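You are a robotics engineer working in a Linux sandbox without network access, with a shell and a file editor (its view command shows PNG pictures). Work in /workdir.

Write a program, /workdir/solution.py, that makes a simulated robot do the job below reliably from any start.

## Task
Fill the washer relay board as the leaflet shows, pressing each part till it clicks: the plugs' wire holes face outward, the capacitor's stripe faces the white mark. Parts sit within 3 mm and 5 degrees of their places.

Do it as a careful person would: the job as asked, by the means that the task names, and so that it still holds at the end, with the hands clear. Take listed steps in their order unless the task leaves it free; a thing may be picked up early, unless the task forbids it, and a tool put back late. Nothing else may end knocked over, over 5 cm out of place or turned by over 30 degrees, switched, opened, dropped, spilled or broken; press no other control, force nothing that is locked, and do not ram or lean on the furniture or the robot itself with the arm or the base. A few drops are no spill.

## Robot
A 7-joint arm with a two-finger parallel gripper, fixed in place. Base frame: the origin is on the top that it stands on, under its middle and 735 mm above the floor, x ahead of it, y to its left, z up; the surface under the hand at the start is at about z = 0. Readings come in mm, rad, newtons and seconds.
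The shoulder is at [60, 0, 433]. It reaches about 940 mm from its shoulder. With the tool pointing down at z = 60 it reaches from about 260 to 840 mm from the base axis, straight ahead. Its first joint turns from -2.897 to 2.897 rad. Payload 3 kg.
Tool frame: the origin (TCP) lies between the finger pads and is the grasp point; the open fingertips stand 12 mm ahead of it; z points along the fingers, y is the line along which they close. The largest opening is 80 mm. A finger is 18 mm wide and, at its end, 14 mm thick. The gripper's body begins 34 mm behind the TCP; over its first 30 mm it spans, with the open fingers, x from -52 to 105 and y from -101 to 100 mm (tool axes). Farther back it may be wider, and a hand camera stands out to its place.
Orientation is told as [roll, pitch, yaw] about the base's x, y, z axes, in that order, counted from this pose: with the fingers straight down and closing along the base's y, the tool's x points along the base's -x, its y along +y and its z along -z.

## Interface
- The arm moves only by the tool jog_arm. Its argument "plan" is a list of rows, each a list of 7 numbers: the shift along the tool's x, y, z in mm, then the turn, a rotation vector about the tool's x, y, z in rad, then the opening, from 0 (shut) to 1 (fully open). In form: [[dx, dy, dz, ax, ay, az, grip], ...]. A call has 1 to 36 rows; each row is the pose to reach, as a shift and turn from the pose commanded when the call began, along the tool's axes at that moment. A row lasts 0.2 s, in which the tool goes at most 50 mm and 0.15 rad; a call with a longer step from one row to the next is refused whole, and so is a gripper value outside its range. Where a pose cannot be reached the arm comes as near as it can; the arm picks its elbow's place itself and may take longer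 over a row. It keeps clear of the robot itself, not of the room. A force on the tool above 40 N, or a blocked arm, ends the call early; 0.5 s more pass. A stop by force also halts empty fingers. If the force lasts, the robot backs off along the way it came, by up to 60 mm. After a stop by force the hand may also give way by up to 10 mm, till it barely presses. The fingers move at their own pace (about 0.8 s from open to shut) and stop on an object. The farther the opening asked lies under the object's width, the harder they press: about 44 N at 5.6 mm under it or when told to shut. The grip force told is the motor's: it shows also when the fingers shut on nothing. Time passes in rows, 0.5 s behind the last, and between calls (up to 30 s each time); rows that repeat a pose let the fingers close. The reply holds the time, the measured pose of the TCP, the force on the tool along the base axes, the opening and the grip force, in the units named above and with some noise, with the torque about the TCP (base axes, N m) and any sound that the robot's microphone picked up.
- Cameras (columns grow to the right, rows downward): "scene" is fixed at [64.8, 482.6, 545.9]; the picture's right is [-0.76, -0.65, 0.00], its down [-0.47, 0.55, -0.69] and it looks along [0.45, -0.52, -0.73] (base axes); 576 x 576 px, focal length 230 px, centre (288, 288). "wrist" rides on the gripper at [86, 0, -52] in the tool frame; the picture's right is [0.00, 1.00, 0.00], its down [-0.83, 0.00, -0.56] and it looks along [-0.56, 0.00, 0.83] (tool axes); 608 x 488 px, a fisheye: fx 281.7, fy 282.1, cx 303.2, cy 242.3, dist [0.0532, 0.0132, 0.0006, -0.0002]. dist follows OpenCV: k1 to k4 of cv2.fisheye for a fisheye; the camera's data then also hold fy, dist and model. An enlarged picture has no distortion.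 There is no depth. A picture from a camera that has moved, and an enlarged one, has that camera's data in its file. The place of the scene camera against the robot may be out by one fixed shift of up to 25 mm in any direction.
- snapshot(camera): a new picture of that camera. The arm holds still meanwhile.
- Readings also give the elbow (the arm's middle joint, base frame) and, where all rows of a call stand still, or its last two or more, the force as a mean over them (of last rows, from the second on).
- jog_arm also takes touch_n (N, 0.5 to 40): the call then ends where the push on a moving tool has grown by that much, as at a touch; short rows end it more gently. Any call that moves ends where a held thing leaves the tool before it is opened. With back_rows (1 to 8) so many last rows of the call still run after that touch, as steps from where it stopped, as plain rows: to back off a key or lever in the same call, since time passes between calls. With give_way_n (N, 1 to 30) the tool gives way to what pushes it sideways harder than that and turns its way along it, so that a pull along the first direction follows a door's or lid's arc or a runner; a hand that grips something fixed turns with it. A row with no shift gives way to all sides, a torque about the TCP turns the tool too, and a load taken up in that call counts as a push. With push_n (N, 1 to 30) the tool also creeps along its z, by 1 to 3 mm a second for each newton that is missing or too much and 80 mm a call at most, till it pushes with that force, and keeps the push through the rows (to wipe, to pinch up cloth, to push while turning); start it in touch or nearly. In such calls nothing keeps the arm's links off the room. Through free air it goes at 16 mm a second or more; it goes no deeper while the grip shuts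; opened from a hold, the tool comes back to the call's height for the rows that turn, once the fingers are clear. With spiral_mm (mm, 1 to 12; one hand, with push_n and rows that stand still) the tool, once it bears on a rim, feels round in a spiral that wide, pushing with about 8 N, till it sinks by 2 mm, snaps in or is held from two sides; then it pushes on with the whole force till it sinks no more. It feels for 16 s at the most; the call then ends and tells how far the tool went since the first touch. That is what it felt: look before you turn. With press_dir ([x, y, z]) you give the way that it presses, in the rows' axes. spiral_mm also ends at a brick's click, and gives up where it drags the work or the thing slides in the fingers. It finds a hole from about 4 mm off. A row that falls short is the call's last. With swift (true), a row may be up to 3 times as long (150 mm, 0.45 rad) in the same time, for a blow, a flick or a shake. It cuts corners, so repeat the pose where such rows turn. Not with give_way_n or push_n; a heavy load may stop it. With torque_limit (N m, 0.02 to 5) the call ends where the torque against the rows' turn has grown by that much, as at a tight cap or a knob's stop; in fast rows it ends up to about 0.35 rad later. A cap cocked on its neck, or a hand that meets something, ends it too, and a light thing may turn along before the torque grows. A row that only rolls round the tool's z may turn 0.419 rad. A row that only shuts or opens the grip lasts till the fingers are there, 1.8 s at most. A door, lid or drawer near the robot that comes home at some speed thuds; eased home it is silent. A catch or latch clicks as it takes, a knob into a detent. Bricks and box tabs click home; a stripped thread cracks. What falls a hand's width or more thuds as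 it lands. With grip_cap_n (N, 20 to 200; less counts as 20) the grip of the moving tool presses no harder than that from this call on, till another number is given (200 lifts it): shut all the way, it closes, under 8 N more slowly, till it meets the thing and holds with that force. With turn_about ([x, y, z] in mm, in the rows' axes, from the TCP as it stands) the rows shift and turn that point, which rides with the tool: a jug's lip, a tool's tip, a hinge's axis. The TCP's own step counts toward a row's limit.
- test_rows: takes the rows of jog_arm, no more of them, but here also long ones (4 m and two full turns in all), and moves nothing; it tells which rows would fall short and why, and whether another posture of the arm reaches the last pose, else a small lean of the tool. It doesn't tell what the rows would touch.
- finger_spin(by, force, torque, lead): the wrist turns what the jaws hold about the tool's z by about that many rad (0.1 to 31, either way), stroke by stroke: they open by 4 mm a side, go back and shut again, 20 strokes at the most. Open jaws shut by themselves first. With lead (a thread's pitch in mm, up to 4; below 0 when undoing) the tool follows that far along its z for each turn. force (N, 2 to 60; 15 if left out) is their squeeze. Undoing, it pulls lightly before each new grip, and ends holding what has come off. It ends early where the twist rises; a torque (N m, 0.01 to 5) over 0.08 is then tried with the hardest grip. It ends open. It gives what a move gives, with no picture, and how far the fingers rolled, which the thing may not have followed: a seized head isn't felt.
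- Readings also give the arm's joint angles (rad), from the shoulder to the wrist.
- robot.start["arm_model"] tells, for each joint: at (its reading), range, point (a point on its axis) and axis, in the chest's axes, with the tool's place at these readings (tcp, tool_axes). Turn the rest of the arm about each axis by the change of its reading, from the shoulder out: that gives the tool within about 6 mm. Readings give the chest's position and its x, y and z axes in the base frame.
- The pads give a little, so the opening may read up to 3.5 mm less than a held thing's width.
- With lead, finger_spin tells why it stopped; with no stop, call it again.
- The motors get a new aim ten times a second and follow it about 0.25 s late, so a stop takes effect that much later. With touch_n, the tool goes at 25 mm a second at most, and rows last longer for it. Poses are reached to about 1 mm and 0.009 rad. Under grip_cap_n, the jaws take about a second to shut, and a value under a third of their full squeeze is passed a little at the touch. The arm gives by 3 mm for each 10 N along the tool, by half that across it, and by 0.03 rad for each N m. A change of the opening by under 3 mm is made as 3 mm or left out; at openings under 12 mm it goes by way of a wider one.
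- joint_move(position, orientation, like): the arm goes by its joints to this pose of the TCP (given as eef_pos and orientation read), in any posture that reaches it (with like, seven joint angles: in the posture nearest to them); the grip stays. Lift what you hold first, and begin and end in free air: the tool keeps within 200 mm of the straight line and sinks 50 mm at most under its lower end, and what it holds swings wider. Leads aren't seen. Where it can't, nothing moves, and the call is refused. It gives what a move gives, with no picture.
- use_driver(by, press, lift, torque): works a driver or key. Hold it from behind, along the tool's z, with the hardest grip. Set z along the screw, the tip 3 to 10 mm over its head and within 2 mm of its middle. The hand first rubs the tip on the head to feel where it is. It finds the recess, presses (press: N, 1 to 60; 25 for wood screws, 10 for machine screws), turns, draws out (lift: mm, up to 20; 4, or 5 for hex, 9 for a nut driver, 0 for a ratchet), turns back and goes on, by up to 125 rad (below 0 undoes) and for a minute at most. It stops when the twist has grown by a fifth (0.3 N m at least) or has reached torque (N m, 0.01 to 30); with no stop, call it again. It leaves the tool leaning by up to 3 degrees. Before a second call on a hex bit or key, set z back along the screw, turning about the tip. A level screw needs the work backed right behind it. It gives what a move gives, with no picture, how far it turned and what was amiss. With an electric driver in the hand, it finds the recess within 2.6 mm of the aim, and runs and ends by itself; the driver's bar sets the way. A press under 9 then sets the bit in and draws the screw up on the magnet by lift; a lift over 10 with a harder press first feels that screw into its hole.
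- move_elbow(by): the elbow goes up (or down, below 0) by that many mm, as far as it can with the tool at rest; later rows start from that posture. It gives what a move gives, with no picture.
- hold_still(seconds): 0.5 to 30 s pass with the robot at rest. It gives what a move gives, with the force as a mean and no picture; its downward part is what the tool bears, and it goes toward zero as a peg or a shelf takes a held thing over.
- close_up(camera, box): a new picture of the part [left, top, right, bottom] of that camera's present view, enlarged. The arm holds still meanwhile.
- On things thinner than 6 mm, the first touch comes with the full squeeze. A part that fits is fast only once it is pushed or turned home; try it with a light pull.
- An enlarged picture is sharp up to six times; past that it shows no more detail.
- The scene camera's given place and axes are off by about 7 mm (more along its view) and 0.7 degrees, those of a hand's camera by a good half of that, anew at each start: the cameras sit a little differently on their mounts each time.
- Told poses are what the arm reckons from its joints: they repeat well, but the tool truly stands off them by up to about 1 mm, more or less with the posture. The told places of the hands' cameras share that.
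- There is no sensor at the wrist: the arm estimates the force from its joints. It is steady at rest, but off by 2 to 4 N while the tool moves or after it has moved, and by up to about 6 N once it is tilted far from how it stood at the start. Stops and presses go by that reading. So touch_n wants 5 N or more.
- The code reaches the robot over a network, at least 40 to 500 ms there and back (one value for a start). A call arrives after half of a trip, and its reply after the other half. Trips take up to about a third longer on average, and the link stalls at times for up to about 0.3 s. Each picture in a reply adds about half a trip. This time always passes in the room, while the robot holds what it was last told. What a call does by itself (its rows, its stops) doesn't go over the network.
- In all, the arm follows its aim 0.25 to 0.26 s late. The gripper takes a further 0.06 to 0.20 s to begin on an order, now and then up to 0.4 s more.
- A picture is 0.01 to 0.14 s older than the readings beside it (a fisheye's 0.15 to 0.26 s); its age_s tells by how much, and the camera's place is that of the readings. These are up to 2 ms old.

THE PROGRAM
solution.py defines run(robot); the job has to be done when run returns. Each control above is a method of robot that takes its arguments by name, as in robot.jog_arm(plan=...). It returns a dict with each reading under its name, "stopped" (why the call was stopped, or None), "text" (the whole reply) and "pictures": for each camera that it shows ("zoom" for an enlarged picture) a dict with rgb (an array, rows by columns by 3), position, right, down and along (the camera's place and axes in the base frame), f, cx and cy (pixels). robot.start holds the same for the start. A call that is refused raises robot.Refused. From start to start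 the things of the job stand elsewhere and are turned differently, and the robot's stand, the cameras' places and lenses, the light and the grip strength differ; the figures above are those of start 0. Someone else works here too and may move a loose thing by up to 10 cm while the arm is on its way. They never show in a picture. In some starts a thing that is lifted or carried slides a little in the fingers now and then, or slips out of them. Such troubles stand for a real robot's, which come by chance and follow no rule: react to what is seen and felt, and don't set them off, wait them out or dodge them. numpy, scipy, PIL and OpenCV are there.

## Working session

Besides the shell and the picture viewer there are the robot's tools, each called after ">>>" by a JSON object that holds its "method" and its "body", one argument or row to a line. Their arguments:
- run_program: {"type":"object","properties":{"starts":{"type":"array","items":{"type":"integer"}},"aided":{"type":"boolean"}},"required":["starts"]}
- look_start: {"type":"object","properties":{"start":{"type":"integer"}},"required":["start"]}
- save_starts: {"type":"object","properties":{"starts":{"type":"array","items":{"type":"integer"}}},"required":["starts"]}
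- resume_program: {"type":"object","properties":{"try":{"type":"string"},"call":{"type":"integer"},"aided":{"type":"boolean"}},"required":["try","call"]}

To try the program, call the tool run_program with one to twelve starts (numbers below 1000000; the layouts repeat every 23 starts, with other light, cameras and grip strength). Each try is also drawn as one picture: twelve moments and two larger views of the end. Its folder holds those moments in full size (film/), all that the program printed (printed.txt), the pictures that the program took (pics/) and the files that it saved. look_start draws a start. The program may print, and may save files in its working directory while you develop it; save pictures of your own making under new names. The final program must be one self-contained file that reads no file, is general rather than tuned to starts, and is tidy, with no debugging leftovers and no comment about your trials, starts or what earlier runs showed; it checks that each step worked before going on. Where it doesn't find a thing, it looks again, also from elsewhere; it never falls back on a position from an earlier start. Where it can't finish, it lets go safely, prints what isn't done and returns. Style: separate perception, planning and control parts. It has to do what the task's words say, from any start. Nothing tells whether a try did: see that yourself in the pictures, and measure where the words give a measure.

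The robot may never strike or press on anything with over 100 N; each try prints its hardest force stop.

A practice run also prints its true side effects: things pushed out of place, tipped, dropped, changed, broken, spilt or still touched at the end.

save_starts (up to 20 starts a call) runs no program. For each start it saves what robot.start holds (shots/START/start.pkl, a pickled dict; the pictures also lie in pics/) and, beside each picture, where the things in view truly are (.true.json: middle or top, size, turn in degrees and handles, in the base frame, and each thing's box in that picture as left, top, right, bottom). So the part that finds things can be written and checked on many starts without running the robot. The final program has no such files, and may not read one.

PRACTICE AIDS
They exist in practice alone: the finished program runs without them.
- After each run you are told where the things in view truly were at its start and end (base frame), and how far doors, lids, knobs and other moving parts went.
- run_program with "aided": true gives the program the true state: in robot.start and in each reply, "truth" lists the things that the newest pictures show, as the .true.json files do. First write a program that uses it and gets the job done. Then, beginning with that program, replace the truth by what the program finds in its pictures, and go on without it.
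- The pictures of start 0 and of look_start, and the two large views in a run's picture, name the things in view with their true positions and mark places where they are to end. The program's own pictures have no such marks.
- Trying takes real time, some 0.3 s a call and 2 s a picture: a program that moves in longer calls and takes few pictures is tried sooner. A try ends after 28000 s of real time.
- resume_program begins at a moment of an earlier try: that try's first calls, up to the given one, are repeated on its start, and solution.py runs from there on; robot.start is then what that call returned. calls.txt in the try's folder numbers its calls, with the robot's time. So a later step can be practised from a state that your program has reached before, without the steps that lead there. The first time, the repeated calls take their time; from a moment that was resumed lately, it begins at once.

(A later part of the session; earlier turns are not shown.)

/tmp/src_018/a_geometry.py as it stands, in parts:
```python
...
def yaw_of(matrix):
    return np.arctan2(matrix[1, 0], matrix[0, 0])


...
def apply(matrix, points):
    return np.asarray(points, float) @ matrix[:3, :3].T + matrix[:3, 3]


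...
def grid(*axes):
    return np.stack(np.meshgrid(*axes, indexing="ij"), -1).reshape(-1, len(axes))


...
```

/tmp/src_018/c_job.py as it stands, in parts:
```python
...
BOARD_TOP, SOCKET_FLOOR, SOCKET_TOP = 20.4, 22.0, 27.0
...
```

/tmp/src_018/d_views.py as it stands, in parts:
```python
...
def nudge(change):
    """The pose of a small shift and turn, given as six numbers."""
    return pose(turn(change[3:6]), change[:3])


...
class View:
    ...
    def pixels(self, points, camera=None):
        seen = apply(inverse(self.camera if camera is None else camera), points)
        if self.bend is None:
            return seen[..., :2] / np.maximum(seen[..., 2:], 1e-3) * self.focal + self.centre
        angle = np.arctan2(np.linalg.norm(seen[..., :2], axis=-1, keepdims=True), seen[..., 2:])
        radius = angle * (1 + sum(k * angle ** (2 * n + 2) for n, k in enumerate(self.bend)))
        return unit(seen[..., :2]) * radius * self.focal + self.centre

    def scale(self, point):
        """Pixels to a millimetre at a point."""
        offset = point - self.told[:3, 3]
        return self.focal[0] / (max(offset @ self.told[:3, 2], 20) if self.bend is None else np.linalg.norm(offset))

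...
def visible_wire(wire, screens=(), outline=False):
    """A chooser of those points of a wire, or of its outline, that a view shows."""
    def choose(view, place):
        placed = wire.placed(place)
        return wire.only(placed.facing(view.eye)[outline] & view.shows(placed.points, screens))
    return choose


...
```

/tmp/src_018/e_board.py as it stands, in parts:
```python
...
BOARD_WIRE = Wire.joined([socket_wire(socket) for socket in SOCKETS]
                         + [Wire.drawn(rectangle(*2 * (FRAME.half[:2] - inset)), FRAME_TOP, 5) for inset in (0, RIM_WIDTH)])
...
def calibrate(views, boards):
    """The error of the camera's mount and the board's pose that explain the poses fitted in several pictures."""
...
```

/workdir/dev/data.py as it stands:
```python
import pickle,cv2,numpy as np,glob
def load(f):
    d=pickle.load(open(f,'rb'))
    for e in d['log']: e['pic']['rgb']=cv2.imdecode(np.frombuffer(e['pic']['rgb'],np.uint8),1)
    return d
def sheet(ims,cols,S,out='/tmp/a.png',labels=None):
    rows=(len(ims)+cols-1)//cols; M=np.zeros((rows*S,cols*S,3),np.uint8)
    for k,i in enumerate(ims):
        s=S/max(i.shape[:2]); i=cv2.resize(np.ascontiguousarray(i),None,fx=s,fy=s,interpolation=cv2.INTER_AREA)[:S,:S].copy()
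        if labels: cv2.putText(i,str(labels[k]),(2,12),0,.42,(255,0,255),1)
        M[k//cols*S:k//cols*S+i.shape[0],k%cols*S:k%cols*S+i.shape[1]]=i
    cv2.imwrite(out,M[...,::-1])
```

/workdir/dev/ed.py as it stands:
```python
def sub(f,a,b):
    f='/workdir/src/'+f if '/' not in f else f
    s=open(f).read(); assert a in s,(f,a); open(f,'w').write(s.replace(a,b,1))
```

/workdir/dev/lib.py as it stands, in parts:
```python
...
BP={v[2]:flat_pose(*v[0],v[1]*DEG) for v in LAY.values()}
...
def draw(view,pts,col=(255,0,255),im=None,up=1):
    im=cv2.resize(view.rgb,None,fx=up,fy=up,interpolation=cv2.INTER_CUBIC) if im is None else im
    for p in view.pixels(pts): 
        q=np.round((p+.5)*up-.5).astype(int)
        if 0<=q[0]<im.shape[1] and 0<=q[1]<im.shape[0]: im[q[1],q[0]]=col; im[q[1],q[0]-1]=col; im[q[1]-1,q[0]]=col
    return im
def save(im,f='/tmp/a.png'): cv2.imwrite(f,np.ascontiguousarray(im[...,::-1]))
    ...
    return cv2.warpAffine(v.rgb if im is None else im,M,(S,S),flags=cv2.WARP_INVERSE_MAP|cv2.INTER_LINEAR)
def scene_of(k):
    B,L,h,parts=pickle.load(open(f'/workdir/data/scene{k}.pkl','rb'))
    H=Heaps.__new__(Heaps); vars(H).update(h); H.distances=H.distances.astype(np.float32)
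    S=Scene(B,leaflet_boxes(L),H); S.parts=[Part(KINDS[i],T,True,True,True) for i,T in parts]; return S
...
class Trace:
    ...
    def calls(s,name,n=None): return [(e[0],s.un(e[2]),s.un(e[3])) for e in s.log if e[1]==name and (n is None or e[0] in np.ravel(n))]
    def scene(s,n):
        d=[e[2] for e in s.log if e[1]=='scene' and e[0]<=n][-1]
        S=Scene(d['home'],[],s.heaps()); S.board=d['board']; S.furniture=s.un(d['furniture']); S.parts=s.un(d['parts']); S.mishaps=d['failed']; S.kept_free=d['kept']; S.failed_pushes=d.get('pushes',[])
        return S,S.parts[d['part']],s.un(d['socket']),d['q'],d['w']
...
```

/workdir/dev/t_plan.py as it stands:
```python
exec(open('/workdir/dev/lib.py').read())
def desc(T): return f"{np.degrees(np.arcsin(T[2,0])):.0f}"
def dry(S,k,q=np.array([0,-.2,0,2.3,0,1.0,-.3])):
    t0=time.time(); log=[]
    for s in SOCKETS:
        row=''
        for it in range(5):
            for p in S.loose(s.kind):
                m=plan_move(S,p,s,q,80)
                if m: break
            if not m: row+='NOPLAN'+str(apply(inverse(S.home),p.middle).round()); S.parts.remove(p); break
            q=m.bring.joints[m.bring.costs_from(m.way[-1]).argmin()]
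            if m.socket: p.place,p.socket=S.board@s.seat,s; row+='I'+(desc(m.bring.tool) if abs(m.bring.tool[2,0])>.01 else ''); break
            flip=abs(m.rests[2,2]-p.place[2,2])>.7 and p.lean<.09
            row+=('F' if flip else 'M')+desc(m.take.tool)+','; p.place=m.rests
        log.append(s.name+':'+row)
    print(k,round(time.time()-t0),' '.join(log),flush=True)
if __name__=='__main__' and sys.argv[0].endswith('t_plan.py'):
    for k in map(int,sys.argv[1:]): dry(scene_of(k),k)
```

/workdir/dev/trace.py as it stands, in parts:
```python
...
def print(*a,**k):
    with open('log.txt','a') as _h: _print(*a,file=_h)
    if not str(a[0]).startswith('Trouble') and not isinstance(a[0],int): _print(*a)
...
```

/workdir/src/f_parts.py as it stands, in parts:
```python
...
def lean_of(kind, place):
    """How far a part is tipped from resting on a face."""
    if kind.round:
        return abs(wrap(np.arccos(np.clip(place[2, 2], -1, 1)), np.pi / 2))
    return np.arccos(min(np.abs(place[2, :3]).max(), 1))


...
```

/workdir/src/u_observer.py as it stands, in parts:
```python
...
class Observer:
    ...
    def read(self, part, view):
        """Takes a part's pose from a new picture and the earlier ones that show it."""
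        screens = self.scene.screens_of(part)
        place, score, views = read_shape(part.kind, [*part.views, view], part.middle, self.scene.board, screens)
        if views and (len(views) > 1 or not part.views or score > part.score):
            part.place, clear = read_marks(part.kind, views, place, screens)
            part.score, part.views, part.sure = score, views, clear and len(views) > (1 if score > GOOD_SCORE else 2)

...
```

```bash
cd /workdir; ls runs/019_start204 runs/019_start204/pics | head -40; cat dev/layouts.py | head -30; sed -n 1,40p runs/019_start204/calls.txt | cut -c1-200
```

```text
runs/019_start204:
calls.txt
film
film.png
log.txt
pics
printed.txt
solution.py
trace.pkl

runs/019_start204/pics:
000_scene.json
000_scene.png
000_wrist.json
000_wrist.png
005_wrist.json
005_wrist.png
006_zoom.json
006_zoom.png
010_wrist.json
010_wrist.png
013_wrist.json
013_wrist.png
021_zoom.json
021_zoom.png
024_zoom.json
024_zoom.png
030_zoom.json
030_zoom.png
037_zoom.json
037_zoom.png
041_wrist.json
041_wrist.png
042_zoom.json
042_zoom.png
043_zoom.json
043_zoom.png
044_zoom.json
044_zoom.png
045_zoom.json
LAY={(393.0, 18.0): ([244.0, 81.0], -45.0, 0), (398.0, -52.0): ([244.0, 81.0], -45.0, 0), (313.0, 40.0): ([209, 117], -45, 1), (311.0, -55.0): ([209, 117], -45, 1), (220.0, -134.0): ([293.0, -32.0], -135.0, 2), (166.0, -145.0): ([293.0, -32.0], -135.0, 2), (381.0, 22.0): ([244.0, 81.0], -45.0, 3), (349.0, -40.0): ([244.0, 81.0], -45.0, 3), (372.0, -453.0): ([230, -115], -90, 4), (307.0, -334.0): ([230, -115], -90, 4), (249.0, -300.0): ([230, -115], -90, 5), (268.0, -243.0): ([230, -115], -90, 5), (460.0, -10.0): ([209.0, 117.0], -45.0, 6), (351.0, 65.0): ([209.0, 117.0], -45.0, 6), (278.0, -284.0): ([230.0, -115.0], -90.0, 7), (167.0, -294.0): ([230.0, -115.0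], -90.0, 7), (153.0, -304.0): ([230.0, -115.0], -90.0, 8), (159.0, -266.0): ([230.0, -115.0], -90.0, 8), (198.0, -303.0): ([230.0, -115.0], -90.0, 9), (132.0, -295.0): ([230.0, -115.0], -90.0, 9), (330.0, -565.0): ([230.0, -215.0], -90.0, 10), (170.0, -399.0): ([230.0, -215.0], -90.0, 10), (275.0, -249.0): ([230.0, -115.0], -90.0, 11), (177.0, -287.0): ([230.0, -115.0], -90.0, 11), (163.0, -172.0): ([230.0, -15.0], -90.0, 12), (308.0, -289.0): ([230.0, -15.0], -90.0, 12), (261.0, -153.0): ([230, -15], -90, 13), (261.0, -187.0): ([230, -15], -90, 13), (285.0, -244.0): ([230.0, -115.0], -90.0, 14), (151.0, -265.0): ([230.0, -115.0], -90.0, 14), (309.0, -439.0): ([230.0, -215.0], -90.0, 15), (268.0, -353.0): ([230.0, -215.0], -90.0, 15), (308.0, -543.0): ([230.0, -215.0], -90.0, 16), (324.0, -494.0): ([230.0, -215.0], -90.0, 16), (166.0, -307.0): ([230.0, -115.0], -90.0, 17), (260.0, -247.0): ([230.0, -115.0], -90.0, 17), (283.0, 242.0): ([230.0, 385.0], -90.0, 18), (158.0, 248.0): ([230.0, 385.0], -90.0, 18), (325.0, -445.0): ([230.0, -115.0], -90.0, 19), (237.0, -298.0): ([230.0, -115.0], -90.0, 19), (273.0, -81.0): ([230.0, 85.0], -90.0, 20), (167.0, -77.0): ([230.0, 85.0], -90.0, 20), (331.0, 81.0): ([173.0, 152.0], -45.0, 21), (253.0, 45.0): ([173.0, 152.0], -45.0, 21), (244.0, -3.0): ([230.0, 185.0], -90.0, 22), (168.0, 53.0): ([230.0, 185.0], -90.0, 22)}
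1 2.5 s jog_arm
2 4.4 s joint_move
3 5.7 s hold_still
4 5.9 s snapshot
5 8.3 s close_up
6 10.3 s joint_move
7 11.6 s hold_still
8 11.8 s snapshot
9 15.0 s joint_move
10 16.3 s hold_still
11 16.5 s snapshot
12 21.9 s joint_move
13 23.8 s joint_move
14 25.7 s joint_move
15 27.5 s joint_move
16 28.7 s hold_still
17 29.0 s close_up
18 31.0 s joint_move
19 32.3 s hold_still
20 32.5 s close_up
21 35.0 s joint_move
22 37.3 s joint_move
23 38.5 s hold_still
24 38.8 s close_up
25 40.8 s joint_move
26 42.5 s joint_move
27 44.2 s joint_move
28 45.9 s joint_move
29 47.2 s hold_still
30 47.4 s close_up
31 52.4 s joint_move
32 53.7 s hold_still
33 54.0 s snapshot
34 54.4 s close_up
35 55.0 s close_up
36 56.6 s close_up
37 59.1 s close_up
38 62.2 s close_up
39 63.5 s close_up
40 70.2 s close_up
```

```bash
cd /workdir; export OMP_NUM_THREADS=1 OPENBLAS_NUM_THREADS=1; cat > /tmp/t2.py <<'E'
exec(open('/workdir/dev/lib.py').read())
for r,k in (('019_start204',20),('019_start205',21),('019_start187',3),('019_start206',22),('019_start184',0)):
    T=Trace(r); n,a,res=T.calls('calibrate')[0]; views,boards=a
    true=BP[k]; marks=grid((-70,70),(-42,38),[SOCKET_TOP])
    print(r,'fit',res[0],res[1][:2,3]-true[:2,3],np.degrees(yaw_of(res[1])-yaw_of(true)))
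    seen=[v.pixels(apply(b,marks)) for v,b in zip(views,boards)]
    def m(x): return np.concatenate([((v.pixels(apply(true,marks),v.told@nudge(x))-p)/v.scale(true[:3,3])).ravel() for v,p in zip(views,seen)])
    x=optimize.least_squares(lambda x:np.concatenate([m(x)/.5,x/(4,4,4,.008,.008,.008)]),np.zeros(6),x_scale=(1,1,1,.005,.005,.005)).x
    print(' with truth',x); 
    for v,row in zip(views,m(x).reshape(len(views),-1)): print('   ',row.round(1),v.told[:3,3].round(),v.told[:3,2].round(2))
E
python3 /tmp/t2.py
```

```text
019_start204 fit [-0.235 -3.637  3.188 -0.007  0.003 -0.006] [ 0.415 -2.812] 0.8869167716699701
 with truth [ 3.189 -5.192  2.964 -0.012 -0.012  0.006]
    [-1.2  0.2 -1.4  0.7 -2.   0.3 -2.3  0.7] [352.  79. 290.] [-0.36 -0.   -0.93]
    [-1.   1.1 -0.7  1.3 -2.3  1.8 -2.2  2.6] [330. -20. 228.] [-0.37  0.36 -0.86]
    [-1.4 -2.2 -1.2 -2.3 -0.8 -1.8 -0.8 -1.8] [254. 217. 227.] [-0.09 -0.51 -0.86]
    [ 4.7 -0.   4.1  0.3  4.4 -0.4  4.4 -0.8] [229.  78. 272.] [-0.07 -0.   -1.  ]
019_start205 fit [ 2.126 -3.881  2.453 -0.006 -0.001  0.   ] [ 0.37  -1.292] 0.07360895184427518
 with truth [ 0.824 -4.055  2.06  -0.007  0.004  0.002]
    [-0.9  1.1 -1.   1.1 -1.3  1.  -1.1  1.2] [304. 102. 227.] [-0.48  0.17 -0.86]
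    [-0.3 -1.4  0.1 -1.7 -0.2 -1.3 -0.1 -1.3] [173. 291. 228.] [ 0.   -0.52 -0.86]
    [1.1 0.4 1.2 0.2 1.3 0.4 1.3 0.4] [172. 150. 272.] [-0.05 -0.05 -1.  ]
019_start187 fit [-1.993  1.844  3.347  0.001  0.004  0.   ] [0.26  0.367] -0.21301844177706636
 with truth [-1.177  1.483  3.372 -0.001  0.001 -0.004]
    [ 0.1  0.6  0.2  0.7  0.1  0.8 -0.2  0.7] [316. 156. 250.] [-0.26 -0.25 -0.93]
    [ 0.5  0.2  0.6 -0.   0.1  0.1  0.3  0.2] [357.   3. 228.] [-0.42  0.3  -0.86]
    [-0.1 -0.1 -0.1 -0.2  0.   0.1  0.1 -0. ] [243. 250. 265.] [-0.   -0.51 -0.86]
    [-0.3 -0.8 -0.3 -0.7 -0.4 -0.7 -0.3 -0.7] [242.  84. 272.] [-0.05 -0.05 -1.  ]
019_start206 fit [-1.806 -1.749  4.833  0.003  0.     0.001] [-0.16  -0.194] 0.012122215461161283
 with truth [-1.84  -1.943  4.926  0.002  0.     0.001]
    [-0.3 -0.3 -0.4 -0.2 -0.4 -0.2 -0.4 -0.1] [336. 187. 250.] [-0.36 -0.   -0.93]
    [-0.1  0.  -0.1  0.  -0.1  0.1 -0.2  0.1] [292.  60. 228.] [-0.22  0.46 -0.86]
    [ 0.2 -0.1  0.2 -0.1  0.2 -0.   0.2 -0. ] [257. 326. 228.] [-0.09 -0.51 -0.86]
    [0.4 0.2 0.3 0.2 0.2 0.3 0.3 0.2] [190. 187. 268.] [ 0.1   0.   -0.99]
019_start184 fit [ 3.86   0.147  2.242  0.001 -0.003 -0.001] [0.464 0.569] 0.1063347646817689
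 with truth [ 5.764 -0.385  2.401 -0.002 -0.009  0.   ]
    [0.2 0.4 0.  0.6 0.1 0.5 0.  0.6] [318. 153. 249.] [-0.25 -0.25 -0.93]
    [ 0.7  0.3  0.7 -0.1  0.7  0.2  0.5  0.1] [360.  -0. 228.] [-0.42  0.29 -0.86]
    [-0.3  0.4 -0.7  0.7 -0.3  0.  -0.4  0.4] [245. 247. 265.] [-0.   -0.52 -0.86]
    [ 0.  -1.  -0.3 -0.8 -0.4 -1.1 -0.3 -1.1] [245.  80. 272.] [-0.05 -0.05 -1.  ]
```

```bash
cd /workdir; export OMP_NUM_THREADS=1 OPENBLAS_NUM_THREADS=1; cat > /tmp/t2.py <<'E'
exec(open('/workdir/dev/lib.py').read())
T=Trace('019_start204'); n,a,res=T.calls('calibrate')[0]; views,boards=a
true=BP[20]; marks=grid((-70,70),(-42,38),[SOCKET_TOP])
for drop in range(4):
    vs=[v for i,v in enumerate(views) if i!=drop]; bs=[v for i,v in enumerate(boards) if i!=drop]
    r=calibrate(vs,bs); print(drop,r[0],r[1][:2,3]-true[:2,3],np.degrees(yaw_of(r[1])-yaw_of(true)),r[2])
ims=[draw(v,apply(b,visible_wire(BOARD_WIRE)(v,b).points)) for v,b in zip(views,boards)]
save(np.vstack([np.hstack([cv2.resize(i,(640,640)) for i in ims[j:j+2]]) for j in (0,2)]))
for f in ('021','024','030','037'): print(open(f'{T.dir}/pics/{f}_zoom.json').read()[:400])
E
python3 /tmp/t2.py
```

```text
0 [-0.42  -3.154  2.98  -0.004  0.003 -0.006] [ 0.356 -2.799] 0.8883840422025944 0.7642347813949234
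1 [ 0.328 -1.632  3.112  0.     0.002 -0.003] [ 0.699 -2.981] 0.6880780779790112 0.4520785704802143
2 [ 0.396 -4.787  3.132 -0.011  0.001 -0.004] [ 0.251 -2.978] 0.7041920067604398 0.47279217369031434
3 [ 0.334 -4.216  3.518 -0.009 -0.001 -0.004] [ 0.392 -2.217] 0.6782961576710885 0.268817957517561
{"position": [352.0, 78.9, 290.1], "right": [0.0042, -1.0, 0.0032], "down": [-0.9344, -0.0028, 0.3561], "along": [-0.3561, -0.0044, -0.9344], "f": 665.8, "cx": 305.9, "cy": 245.8, "age_s": 0.241}
{"position": [329.7, -20.3, 227.7], "right": [-0.7022, -0.712, -0.0007], "down": [-0.6098, 0.6009, 0.5168], "along": [-0.3674, 0.3633, -0.8562], "f": 552.1, "cx": 304.4, "cy": 256.1, "age_s": 0.241}
{"position": [253.8, 217.4, 227.3], "right": [0.9852, -0.1714, 0.002], "down": [-0.1479, -0.8444, 0.515], "along": [-0.0866, -0.5077, -0.8572], "f": 551.4, "cx": 307.0, "cy": 253.5, "age_s": 0.223}
{"position": [229.4, 78.0, 271.9], "right": [-0.0073, 1.0, -0.0019], "down": [0.9975, 0.0072, -0.0715], "along": [-0.0715, -0.0025, -0.9975], "f": 551.4, "cx": 304.3, "cy": 253.5, "age_s": 0.237}
```

View /tmp/a.png

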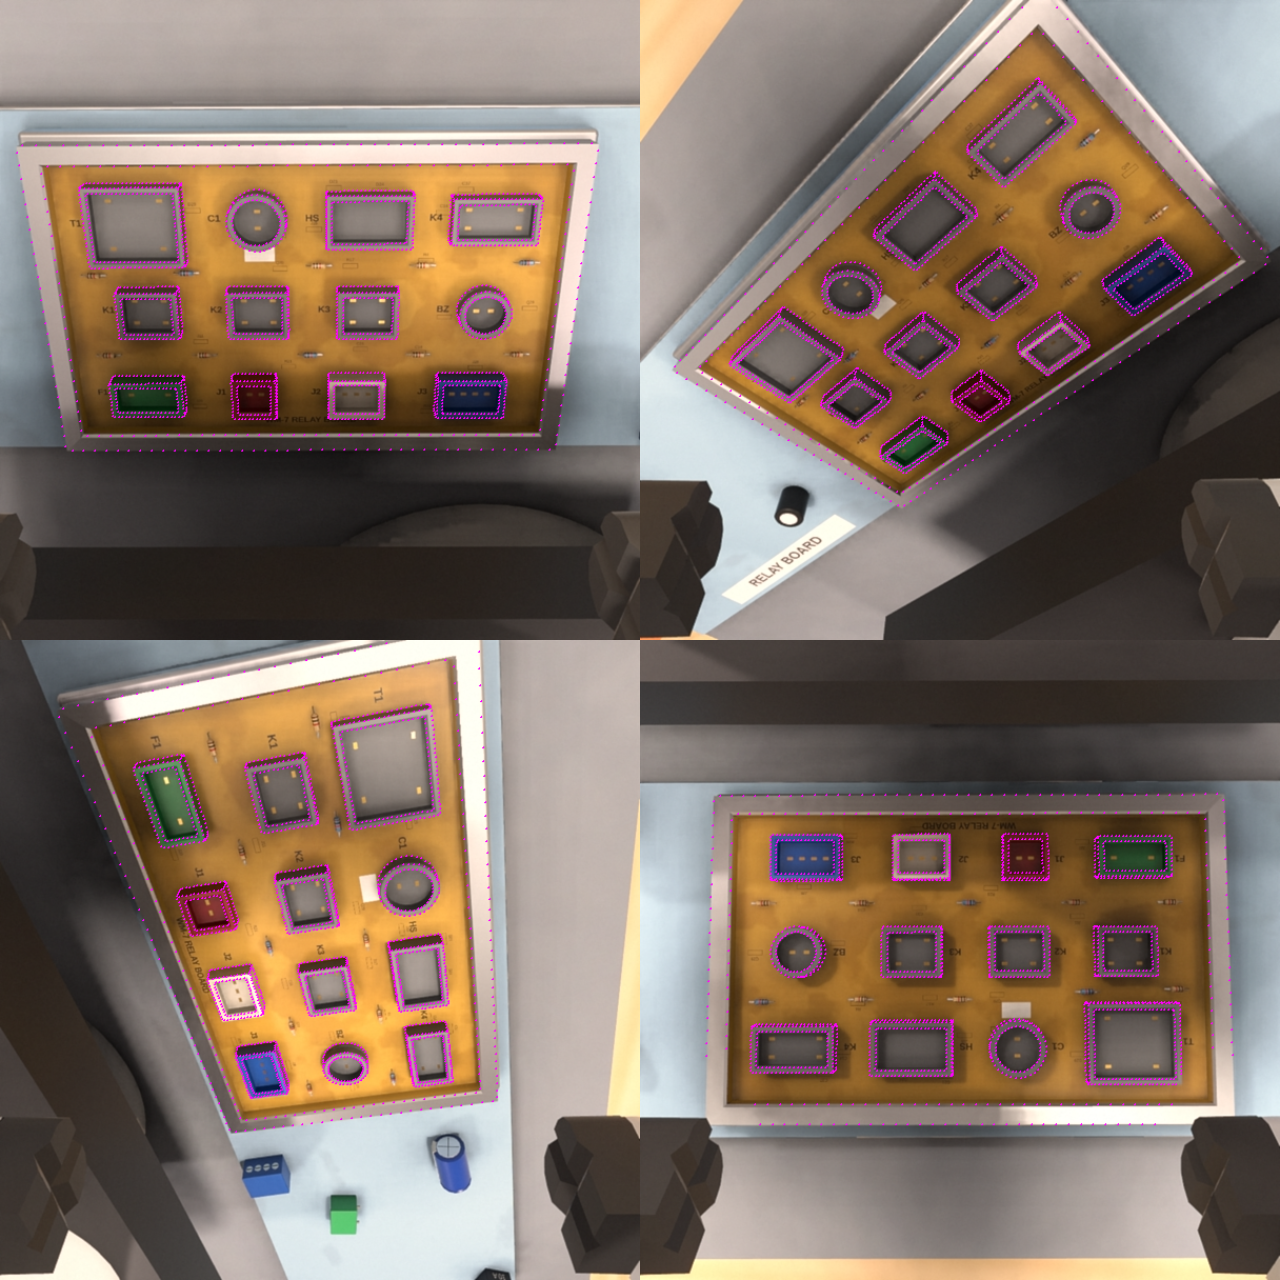

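```bash
cd /workdir; cat src/f_parts.py
```

```text
# ======================================================================================
# Perception: the parts
# ======================================================================================

LEAST_SCORE, GOOD_SCORE, PLAIN_SCORE = 0.47, 0.62, 0.8
FIN_THICKNESS, FIN_ROOT = 1.5, -5.0
LEVELS = (0.0, PLATE_TOP, BOARD_TOP, SOCKET_TOP)
FLOORS = [Box.spanning((*-box.half[:2], -60), (*box.half[:2], top)) for box, top in ((PLATE, PLATE_TOP), (FRAME, BOARD_TOP))]
FIXTURE_EDGES = np.concatenate([BOARD_WIRE.points, Wire.drawn(rectangle(*2 * PLATE.half[:2]), PLATE_TOP, 3).points])
FIN_PLACES = np.linspace(-1, 1, 7) * (HEAT_SINK.half[0] - FIN_THICKNESS / 2)


@functools.lru_cache(maxsize=None)
def part_wire(kind, step=1.2):
    """The edges of a part about its middle; they are a little rounded."""
    half = kind.half - 0.18
    body = Wire.prism(outline_of(kind, -0.18), -half[2], half[2], step)
    if kind is not HEAT_SINK:
        return body
    wires = [body.only((body.points[:, 2] < half[2] - 0.01) | (np.abs(body.points[:, 0]) > half[0] - 0.01))]
    for x in np.sort(np.add.outer(FIN_PLACES, (-FIN_THICKNESS / 2, FIN_THICKNESS / 2)).ravel())[1:-1]:
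        wires.append(Wire.line(np.array([x, -half[1], half[2]]), np.array([x, half[1], half[2]]), (Z, Z), 3 * step))
        wires += [Wire.line(np.array([x, side * half[1], FIN_ROOT]), np.array([x, side * half[1], half[2]]),
                            (Y * side, Y * side), 3 * step) for side in (-1, 1)]
    for side in (-1, 1):
        wires.append(Wire.line(np.array([-half[0], side * half[1], FIN_ROOT]),
                               np.array([half[0], side * half[1], FIN_ROOT]), (Y * side, Y * side), step))
    return Wire.joined(wires)


@functools.lru_cache(maxsize=None)
def part_skin(kind, step=3.0):
    """Points that cover a part's surface, about its middle."""
    points = kind.box.skin(step)
    if kind.round:
        points[:, :2] = unit(points[:, :2]) * np.abs(points[:, :2]).max(1, keepdims=True)
    return points


def depth_below(kind, rotation):
    """How far a turned part reaches down from its middle."""
    if kind.round:
        return kind.half[2] * abs(rotation[2, 2]) + kind.half[0] * np.hypot(*rotation[2, :2])
    return np.abs(rotation[2]) @ kind.half + kind.pins * max(rotation[2, 2], 0)


def lean_of(kind, place):
    """How far a part is tipped from resting on a face."""
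    if kind.round:
        return abs(wrap(np.arccos(np.clip(place[2, 2], -1, 1)), np.pi / 2))
    return np.arccos(min(np.abs(place[2, :3]).max(), 1))


def ground_under(point, board):
    """The height of what lies under a point, and how far it is from there to a step in the ground."""
    local = apply(inverse(board), point) * (1, 1, 0)
    plate, frame = (np.abs(local[:2]) - box.half[:2] for box in (PLATE, FRAME))
    if frame.max() < 0:
        return SOCKET_FLOOR, 0.0
    if plate.max() < 0:
        return PLATE_TOP, min(-plate.max(), np.linalg.norm(np.maximum(frame, 0)))
    return 0.0, np.linalg.norm(np.maximum(plate, 0))


def unrest(kind, place, board, others):
    """By how much a placed part hovers off what would have to bear it, or is sunk into something."""
    skin = apply(place, part_skin(kind))
    local, edges = apply(inverse(board), skin), apply(inverse(place) @ board, FIXTURE_EDGES)
    if kind.round:
        edges = np.outer(np.linalg.norm(edges[:, :2], axis=1), X) + edges * Z
    floor = min(local[:, 2].min(), *(box.distance(local).min() for box in FLOORS))
    prop = min([Box(np.eye(4), kind.half).distance(edges).min()] + [box.distance(skin).min() / 2 for box in others])
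    return max(abs(min(floor, prop)), prop if lean_of(kind, place) > 6 * DEG else 0)


def downhill(point, board, within):
    """The ways in which the ground steps down near a point."""
    local = apply(inverse(board), point)[:2]
    ways = []
    for box, axis in itertools.product((PLATE, FRAME), (0, 1)):
        beyond = np.abs(local) - box.half[:2]
        if abs(beyond[axis]) < within and beyond[1 - axis] < within:
            ways.append(board[:3, axis] * np.sign(local[axis]))
    return ways


def attitudes(kind):
    """For each face on which a part's shape can rest, its rotations on level ground."""
    lying, on_end, on_top = turn(X * np.pi / 2), turn(Y * np.pi / 2), turn(X * np.pi)
    yaws = np.arange(0, 360 if kind is HEAT_SINK else 180, 10) * DEG
    if kind.round:
        return [[np.eye(3)], [turn(Z * yaw) @ lying for yaw in yaws]]
    faces = [np.eye(3), lying] + [on_end] * (kind.size[0] not in kind.size[1:]) + [on_top] * (kind is HEAT_SINK)
    return [[turn(Z * yaw) @ face for yaw in yaws] for face in faces]


def borders(view, kind, place, screens, width=1.3):
    """Points just inside and just outside a placed part's outline."""
    wire = visible_wire(part_wire(kind, 2.4), screens, outline=True)(view, place).placed(place)
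    outward = unit(np.cross(wire.tangents, wire.points - view.eye))
    outward *= np.sign(np.einsum("ni,ni->n", outward, wire.points - place[:3, 3]))[:, None]
    return wire.points - width * outward, wire.points + width * outward


def fin_pairs():
    """Pairs of points on the heat sink with their face's normal: fin against gap, and two on a plain face."""
    half, pitch = HEAT_SINK.half, FIN_PLACES[1] - FIN_PLACES[0]
    finned, plain = [], []
    for x, way in [*itertools.product(FIN_PLACES[:-1], [1]), *itertools.product(FIN_PLACES[1:], [-1])]:
        across = X * way * pitch / 2
        finned += [((x, y, half[2]), across, Z) for y in (-5.5, 0, 5.5)]
        finned += [((x, side * half[1], z), across, Y * side) for side in (-1, 1) for z in (-3, 2, 6.5, 11)]
        plain += [((0.9 * x, side * half[1], z), across, Y * side) for side in (-1, 1) for z in (-11, -7)]
        plain += [((0.9 * x, y, -half[2]), across, -Z) for y in (-4, 4)]
        plain += [((side * half[0], 0.45 * x, z), across[[1, 0, 2]], X * side) for side in (-1, 1) for z in (-9, 0, 9)]
    return np.array(finned), np.array(plain)


FIN_PAIRS = fin_pairs()


def surface_merits(view, kind, place, shifts, width, screens):
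    """How well a part explains the picture's colours under each shift; the heat sink is known by its fins."""
    if kind is not HEAT_SINK:
        inside, outside = borders(view, kind, place, screens, width)
        if len(inside) < 8:
            return np.zeros(len(shifts))
        within, without = (sample(view.layer(kind.colour), shifted_pixels(view, points, shifts))[..., 0].mean(1)
                           for points in (inside, outside))
        return within - 0.65 * without
    merits = np.zeros(len(shifts))
    for pairs, finned in zip(FIN_PAIRS, (True, False)):
        first, step, normals = (pairs[:, column] @ place[:3, :3].T for column in range(3))
        first = first + place[:3, 3]
        weights = np.maximum((normals * unit(view.eye - first)).sum(1) - 0.15, 0) * view.shows(first, screens)
        seen = weights > 0
        if seen.any():
            one, other = (sample(view.layer("tones"), shifted_pixels(view, points[seen], shifts))[..., 1]
                          for points in (first, first + step))
            values = np.tanh((one - other) / 0.3) if finned else -np.tanh(np.abs(one - other) / 0.2)
            merits += values @ weights[seen] / (weights.sum() + 3)
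    return merits


def part_merits(view, kind, place, shifts, blur, screens):
    """How well a part explains the picture's edges and colours under each shift."""
    wire = visible_wire(part_wire(kind, 2.4), screens, outline=kind is HEAT_SINK)(view, place).placed(place)
    if len(wire.points) < 8:
        return np.zeros(len(shifts))
    return (edge_merits(view, wire, shifts, blur, "tones")
            + 0.6 * surface_merits(view, kind, place, shifts, max(1.0, 1.2 * blur), screens))


def refine_part(kind, views, start, leeway, screens=(), axes=np.eye(3)):
    """The pose near a start at which a part's edges lie on those in the pictures, and a score from 0 to 1.

    The leeway is along and about the given axes. Each picture may be out by a little of its own.
    """
    def arrange(values, index):
        place = pose(turn(axes @ values[3:6]) @ start[:3, :3], start[:3, 3] + axes @ values[:3])
        return place, views[index].camera @ pose(None, (*values[6 + 2 * index:][:2], 0))

    reaches = np.minimum((2.2, 1.6, 1.2, 0.9, 0.7), 1.0 if kind is HEAT_SINK else 9)
    leeway = [*leeway] + [0.3 if len(views) > 1 else 0.01] * (2 * len(views))
    values, agreement = fit_wire(views, visible_wire(part_wire(kind), screens), arrange, np.zeros(len(leeway)),
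                                 leeway, reaches)
    place = arrange(values, 0)[0]
    surfaces = [surface_merits(view, kind, place, (view.eye - arrange(values, index)[1][:3, 3])[None], 1.3, screens)
                for index, view in enumerate(views)]
    if kind is HEAT_SINK:
        return place, 0.55 * agreement + 0.45 * np.max(surfaces)
    return place, 0.7 * agreement + 0.3 * np.mean(surfaces)


def shows_part(view, kind, place, screens):
    """Whether a picture has most of the edges of a placed part."""
    _, agreement = fit_wire([view], visible_wire(part_wire(kind), screens),
                            lambda values, _: (shifted(place, values), view.camera), np.zeros(3), [0.4] * 3, (1.2, 0.9, 0.7))
    return agreement > 0.42


def rest_part(kind, views, start, leeway, board, screens):
    """A refined pose, and a score that is the lower the less a part could rest like that.

    One picture tells little of the depth, so the part may move along the line of sight to another level.
    """
    place, score = refine_part(kind, views, start, leeway, screens)
    if len(views) == 1 and unrest(kind, place, board, screens) > 2:
        ray, lowest = place[:3, 3] - views[0].eye, place[2, 3] - depth_below(kind, place[:3, :3])
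        options = [shifted(place, ray * (height - lowest) / ray[2]) for height in LEVELS if abs(height - lowest) < 20]
        start = min([place, *options], key=lambda option: unrest(kind, option, board, screens))
        place, score = refine_part(kind, views, start, (*leeway[:2], 0.2, *leeway[3:]), screens)
    return place, score - 0.013 * np.clip(unrest(kind, place, board, screens) - 1, 0, 5.5) ** 2


def best_of(trials, count):
    return [place for _, place in sorted(trials, key=lambda trial: -trial[0])[:count]]


def best_fit(fits):
    return max(fits, key=lambda fit: fit[1])


def best_shift(kind, views, place, shifts, blur, screens):
    merits = sum(part_merits(view, kind, place, shifts, blur, screens) for view in views)
    return merits.max(), shifted(place, shifts[merits.argmax()])


def locate(kind, views, seed, reach, board, screens=(), effort=1):
    """The pose of a part's shape within reach of a seed point, and its score. More effort follows up more guesses."""
    size = np.linalg.norm(kind.half)
    uneven = ground_under(seed, board)[1] < size + reach
    rises = (-8, -4, 0, 4, 8) if uneven and len(views) > 1 else [0]
    coarse = 1.6 if kind is HEAT_SINK else 2.2

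    def roughly(rotation, sunk=0.0):
        place = pose(rotation, (*seed[:2], max(ground_under(seed, board)[0] - sunk, 0) + depth_below(kind, rotation)))
        return best_shift(kind, views, place, grid(*[spaced(-reach, reach, coarse)] * 2, rises), 0.6 * coarse, screens)

    def finely(starts, turns, leeway, count=4):
        shifts = grid(*[spaced(-3, 3, 1.0)] * 2, (-2, 0, 2) if len(rises) > 1 else [0])
        trials = [best_shift(kind, views, pose(rotation @ start[:3, :3], start[:3, 3]), shifts, 0.6, screens)
                  for start in starts for rotation in turns]
        return best_fit(rest_part(kind, views, start, leeway, board, screens) for start in best_of(trials, count * effort))

    swings = [turn(Z * angle * DEG) for angle in (-4, 0, 4)]
    flat = [best_of([roughly(rotation) for rotation in face], 3 * effort) for face in attitudes(kind)]
    resting = (3, 3, 3 if uneven else 0.1 + 0.3 * kind.pins, 0.004, 0.004, 0.2)
    place, score = best_fit(finely(starts, swings, resting, 2) for starts in flat)
    if score > 0.55 and ground_under(place[:3, 3], board)[1] > size + 2:
        return place, score
    hinges = [np.cross(Z, way) for way in downhill(place[:3, 3], board, size)]
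    leaning = []
    for rotation in sum(attitudes(kind), []):
        edges = [edge * sign for edge in rotation.T for sign in (1, -1) if abs(edge[2]) < 0.5 and effort > 1]
        leaning += [roughly(turn(hinge * angle * DEG) @ rotation, PLATE_TOP) for hinge in hinges + edges for angle in (13, 25, 36)]
    leaning = best_of(leaning, 5 * effort)
    tips = [turn(turn(Z * way) @ X * angle * DEG) for way in np.arange(8) * 45 * DEG for angle in (10, 25)]
    loose = (3, 3, 3, 0.2, 0.2, 0.2)
    tilted, tilted_score = best_fit([finely([place] + [starts[0] for starts in flat], tips, loose)]
                                    + ([finely(leaning, swings, loose)] if leaning else []))
    return (tilted, tilted_score) if tilted_score > score + (0.03 if len(views) > 1 else 0.07) else (place, score)


def stands_round(kind, place):
    """Whether a part looks the same after any turn about the vertical."""
    return kind.round and abs(place[2, 2]) > 0.95


def relocate(kind, view, place, reach, screens=()):
    """The pose and score of a part that should rest about as it did, within reach of where it was."""
    shifts = grid(*[spaced(-reach, reach, 1.5)] * 2, [0])
    angles = [0] if stands_round(kind, place) else np.arange(-2, 3) * min(reach, 6) * DEG
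    trials = [best_shift(kind, [view], pose(turn(Z * angle) @ place[:3, :3], place[:3, 3]), shifts, 0.9, screens)
              for angle in angles]
    leeway = (3, 3, 0.1, 0.002, 0.002, 1e-4 if stands_round(kind, place) else 0.2)
    return best_fit(refine_part(kind, [view], start, leeway, screens) for start in best_of(trials, 2))


def locate_held(kind, view, held):
    """The pose in the tool's frame and the score of a part that may have slid or swung between the pads.

    The less a pose differs from the one before, the likelier it is; a slide is likeliest downwards.
    """
    axes, place = view.tool[:3, :3], view.tool @ held

    def doubt(shifts, angle):
        return 0.012 * np.abs(shifts[..., 2]) + 0.03 * np.linalg.norm(shifts[..., :2], axis=-1) + 0.3 * abs(angle)

    def refined(start, leeway):
        found, score = refine_part(kind, [view], start, leeway, axes=axes)
        return found, score - doubt(found[:3, 3] - place[:3, 3], gap(found, place)[1])

    fits = [refined(place, (0.5, 0.3, 0.5, 0.01, 0.03, 0.01))]
    if fits[0][1] < 0.75:
        shifts, trials = grid(spaced(-7, 7, 1.0), [0], spaced(-4, 12, 1.0)) @ axes.T, []
        for angle in np.arange(-30, 31, 5) * DEG:
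            swung = pose(turn(axes[:, 1] * angle) @ place[:3, :3], place[:3, 3])
            merits = part_merits(view, kind, swung, shifts, 0.7, ()) - 1.3 * doubt(shifts, angle)
            trials.append((merits.max(), shifted(swung, shifts[merits.argmax()])))
        fits += [refined(trial, (0.7, 0.3, 0.7, 0.01, 0.05, 0.01)) for trial in best_of(trials, 4)]
    found, score = best_fit(fits)
    return inverse(view.tool) @ found, score
```

```bash
cd /workdir; sed -n 105,162p src/g_marks.py
```

```text
        tones = cv2.GaussianBlur(sample(view.layer("tones"), view.pixels(top))[..., 1], (0, 0), 1.5)
        down, across = np.gradient(tones)
        slopes = (across + 1j * down)[(np.linalg.norm(top - top.mean((0, 1)), axis=-1) < 4.8) & view.shows(top)]
        fourfold += np.sum(slopes ** 4 / (np.abs(slopes) ** 2 + 1e-9))
    return place @ flat_pose(0, 0, np.angle(fourfold) / 4)


def face_stripe(views, place, screens=()):
    """Turns a standing capacitor's pose about its axis till the stripe looks along -y. Also gives how clear that is."""
    def arc(radii, angles, heights):
        radius, angle, height = grid(radii, np.array(angles) * DEG, heights).T
        return np.column_stack([radius * np.sin(angle), -radius * np.cos(angle), height])

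    within, beside = np.arange(-14, 15, 4), (-44, -39, -34, 34, 39, 44)
    marks = [Mark(arc((7.4, 7.9, 8.4), within, [CAN_TOP]), arc((7.6, 8.2), beside, [CAN_TOP - 0.8]), Z, 0.7),
             Mark(arc([9], within, (0, 5, 10)), arc([9], beside, (0, 5, 10)), -Y, 0.5)]
    poses = [align_vents(views, place) @ flat_pose(0, 0, quarter * np.pi / 2) for quarter in range(4)]
    merits = np.zeros(4)
    for (index, option), view, mark in itertools.product(enumerate(poses), views, marks):
        contrast, clearness = mark_contrast(view, mark, option, screens)
        blue = sample(view.layer("blue"), view.pixels(apply(option, mark.inside))).mean()
        merits[index] += clearness * (min(contrast / mark.contrast, 1) * (1 - blue) - 0.45)
    return poses[merits.argmax()], np.diff(np.sort(merits))[-1]


def rivals(kind):
    """The other kinds that a kind could be mistaken for."""
    return [other for other in KINDS if other is not kind
            and (other.colour == kind.colour or not {kind.colour, other.colour} & set(HUES))]


def weight_of(score, views):
    """How much a reading counts: one from several pictures more than one from a single picture."""
    return score + 0.25 * min(len(views), 2)


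def read_shape(kind, views, seed, board, screens):
    """The pose of a part's shape near a seed point, its score, and those of the pictures that show it there."""
    readings = []
    for effort in (1, 4):
        place, score = locate(kind, views[-3:], seed, 7, board, screens, effort)
        shown = [view for view in views if shows_part(view, kind, place, screens)]
        if 0 < len(shown) < len(views):
            place, score = locate(kind, shown[-3:], place[:3, 3], 5, board, screens)
        readings.append((place, score, shown if score > LEAST_SCORE else []))
        if score > GOOD_SCORE and len(shown) > 1 or len(views) == 1:
            break
    return max(readings, key=lambda reading: weight_of(*reading[1:]))


def read_marks(kind, views, place, screens):
    """The pose of a part whose shape is located, and whether the pictures leave no doubt which way round it lies."""
    place, top, front = orient(kind, views, place, screens)
    if kind is WHITE_PLUG and len(views) > 1:
        place, _ = refine_part(kind, views[-3:], place, (1, 1, 0.6, 0.004, 0.004, 0.05), screens)
    if kind is CAPACITOR and place[2, 2] > 0.9:
        place, front = face_stripe(views, place, screens)
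    return place, top > 0.3 and (front > 0.3 or place[2, 2] < 0.9)
```

```bash
cd /workdir; export OMP_NUM_THREADS=1 OPENBLAS_NUM_THREADS=1; python3 - <<'E'
exec(open('dev/ed.py').read())
sub('dev/lib.py',"def scene_of(k):\n","REAL=(0,1,2,3,4,6,9,14,17,20,21,22)\ndef scene_of(k):\n    if k in REAL: return Trace(f'019_start{184+k}').scene(9999)[0]\n")
sub('dev/t_plan.py',"p.lean<.09","lean_of(p.kind,p.place)<.09")
E
cat dev/ed.py; (timeout 560 python3 dev/t_plan.py 4 9 14 17 20 22 > /tmp/p1.txt 2>&1 &) ; timeout 560 python3 dev/t_slide.py 0 0 1 3 2 6 21 > /tmp/s1.txt 2>&1; cat /tmp/p1.txt /tmp/s1.txt
```

```text
def sub(f,a,b):
    f='/workdir/src/'+f if '/' not in f else f
    s=open(f).read(); assert a in s,(f,a); open(f,'w').write(s.replace(a,b,1))
4 51 C1:M0,F-30,I T1:M0,I K4:F-26,I HS:M28,F-26,I K1:M-14,F-30,I K2:M0,F-26,I K3:I F1:F-30,I-30 BZ:M-27,I J3:F-30,I J2:M28,F-26,I12 J1:F-26,I-30
9 31 C1:F42,I T1:M-14,I K4:I HS:M28,F-30,I K1:M0,F-30,I K2:M0,F-30,I K3:I F1:F-30,I-30 BZ:I J3:I12 J2:M28,I12 J1:F-26,I-30
14 39 C1:M0,F-30,I T1:I-12 K4:F-30,I HS:M-14,I K1:F46,I K2:M14,F-26,I K3:F-30,I F1:F-30,I-30 BZ:M-27,I J3:F-30,I J2:M40,F-30,I12 J1:M0,F-30,I-30
17 34 C1:F46,I T1:I-12 K4:M0,F-30,I HS:M28,F-30,I K1:F-30,I K2:I K3:I F1:F-26,I-30 BZ:F-30,I J3:M0,F-26,I J2:M28,I12 J1:F-30,I-30
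20 33 C1:F-26,I T1:M0,I K4:F-30,I HS:F-30,I K1:F-30,I K2:I K3:M0,F-26,I F1:M-14,F-30,I12 BZ:I J3:NOPLAN[157. -67.  18.] J2:M0,I-30 J1:F-30,I-30
22 44 C1:M0,F-30,I T1:I K4:I HS:I K1:M-14,F-26,I K2:M-14,F42,I K3:F-30,I F1:M-27,F42,I BZ:I J3:NOPLAN[132. -61.  16.] J2:M14,F-30,I12 J1:M0,F-26,I12
0 False
  moved white plug
  moved cube relay
  moved capacitor
  moved buzzer
  moved cube relay
  push [(335, 0, 40), (-280, -80, 30), (-245, -80, 70)] tilt 0  (-40,0,-0) grief 18.6 17
  push [(140, -80, 20), (-280, -80, 30), (-245, -80, 10)] tilt 0  (-40,14,2) grief 16.9 17
  push [(315, 80, 20), (-280, -80, 30), (-245, -80, 60)] tilt 0  (-40,4,1) grief 18.1 15
  push [(315, 80, 20), (-280, -80, 30), (105, -80, 30)] tilt 0  (-40,-7,-1) grief 19.1 15
  push [(210, -80, 20), (-280, -80, 30), (-245, -80, 50)] tilt 0  (-40,6,1) grief 17.9 12
  push [(315, 80, 20), (-280, -80, 30), (-245, -80, 80)] tilt 0  (-40,-5,-1) grief 18.9 13
  push [(70, -80, 20), (-280, -80, 30), (-245, -80, 20)] tilt -26  (-40,12,2) grief 17.0 11
  push [(315, 80, 20), (-280, -80, 30), (-245, -80, 60)] tilt 0  (-40,2,-0) grief 18.3 16
  push [(315, 80, 20), (-280, -80, 30), (70, -80, 30)] tilt 0  (-40,-9,-2) grief 19.1 15
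  push [(210, -80, 20), (-280, -80, 30), (-245, -80, 60)] tilt 0  (-40,4,0) grief 18.1 12
   0 38 0 0 X X -30 X 0 -30 X X
  back
  none 8
1 False
  moved white plug
  moved capacitor
  moved heat sink
  moved buzzer
  push [(335, 0, 20), (-245, -80, 70), (-210, -80, 100)] tilt 0  (-20,0,0) grief 22.2 19
  push [(-245, -80, 70), (-210, -80, 100)] tilt 38  (-18,41,-7) grief 14.1 19
  push [(-210, -80, 100)] tilt -26  (-5,102,-17) grief 0.0 7
  none 0
   0 0 0 0 0 0 0 -12 0 0 0 0
  back
  push [(-140, 80, 140)] tilt 0  (-20,10,-2) grief 1.9 21
  none 15
3 False
  moved capacitor
  moved white plug
  moved cube relay
  moved buzzer
  push [(315, 80, 20), (-315, -80, 30), (70, -80, 60)] tilt 0  (-0,-10,-2) grief 20.0 26
  push [(-315, -80, 20), (280, -80, 70), (0, -80, 20)] tilt 38  (0,-0,-3) grief 16.7 26
  moved transformer
  push [(70, -80, 40), (0, -80, 30), (-335, 0, 30)] tilt 0  (1,33,1) grief 12.6 28
  push [(280, 80, 70), (-280, -80, 70), (-315, -80, 50)] tilt 0  (-0,-5,-5) grief 16.5 18
  push [(-280, -80, 70), (-315, -80, 50)] tilt 38  (5,33,-11) grief 6.6 19
  push [(-315, -80, 50)] tilt 14  (11,58,-15) grief 0.0 8
  none 0
   0 0 0 0 0 0 0 -12 0 0 0 0
  back
  push [(315, -80, 20), (-175, 80, 110)] tilt 0  (14,68,-14) grief 9.1 19
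  push [(-175, 80, 110)] tilt 0  (4,-4,-2) grief 0.0 5
  none 0
2 False
  moved capacitor
  push [(280, -80, 50)] tilt 38  (-1,28,5) grief 0.2 5
  none 0
   0 0 0 0 0 0 0 0 0 -12 0 0
  back
  push [(70, 80, 30)] tilt 0  (0,2,1) grief 0.0 3
  none 0
6 False
  moved capacitor
  moved buzzer
  push [(-315, -80, 40), (-245, -80, 120)] tilt 38  (1,21,-3) grief 14.7 18
  push [(-245, -80, 120)] tilt 38  (12,90,-15) grief 0.0 7
  none 0
   0 0 0 0 0 0 0 -12 0 0 0 0
  back
  push [(-70, 80, 110)] tilt 0  (-1,-1,-1) grief 0.0 7
  none 0
21 False
  moved capacitor
  push [(-245, -80, 60), (315, 80, 70), (-210, -80, 110)] tilt 38  (2,35,-6) grief 16.6 11
  moved red plug
  push [(245, 80, 70), (-210, -80, 120), (-335, 0, 140)] tilt -14  (-5,-5,-12) grief 22.1 13
  push [(-210, -80, 120), (315, 80, 70), (-280, -80, 100)] tilt -14  (19,65,-24) grief 7.2 13
  push [(175, 80, 70), (-105, -80, 90)] tilt 0  (-3,24,-32) grief 16.4 11
  push [(-105, -80, 90)] tilt 38  (39,79,-43) grief 0.3 3
  none 0
   0 0 0 0 0 0 0 0 0 0 0 -12
  back
  push [(-210, 80, 110), (315, -80, 70), (-245, 80, 130)] tilt 0  (-2,25,-31) grief 10.9 11
  push [(315, -80, 70), (-245, 80, 130), (280, -80, 50)] tilt -14  (15,57,-25) grief 10.9 15
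  push [(-245, 80, 110), (315, -80, 70), (-210, 80, 60)] tilt 0  (-7,-3,-15) grief 4.6 18
  push [(315, -80, 70), (-210, 80, 60)] tilt 0  (0,32,-9) grief 4.2 10
  push [(-210, 80, 60)] tilt 0  (-3,-5,-3) grief 0.3 3
  none 0
```

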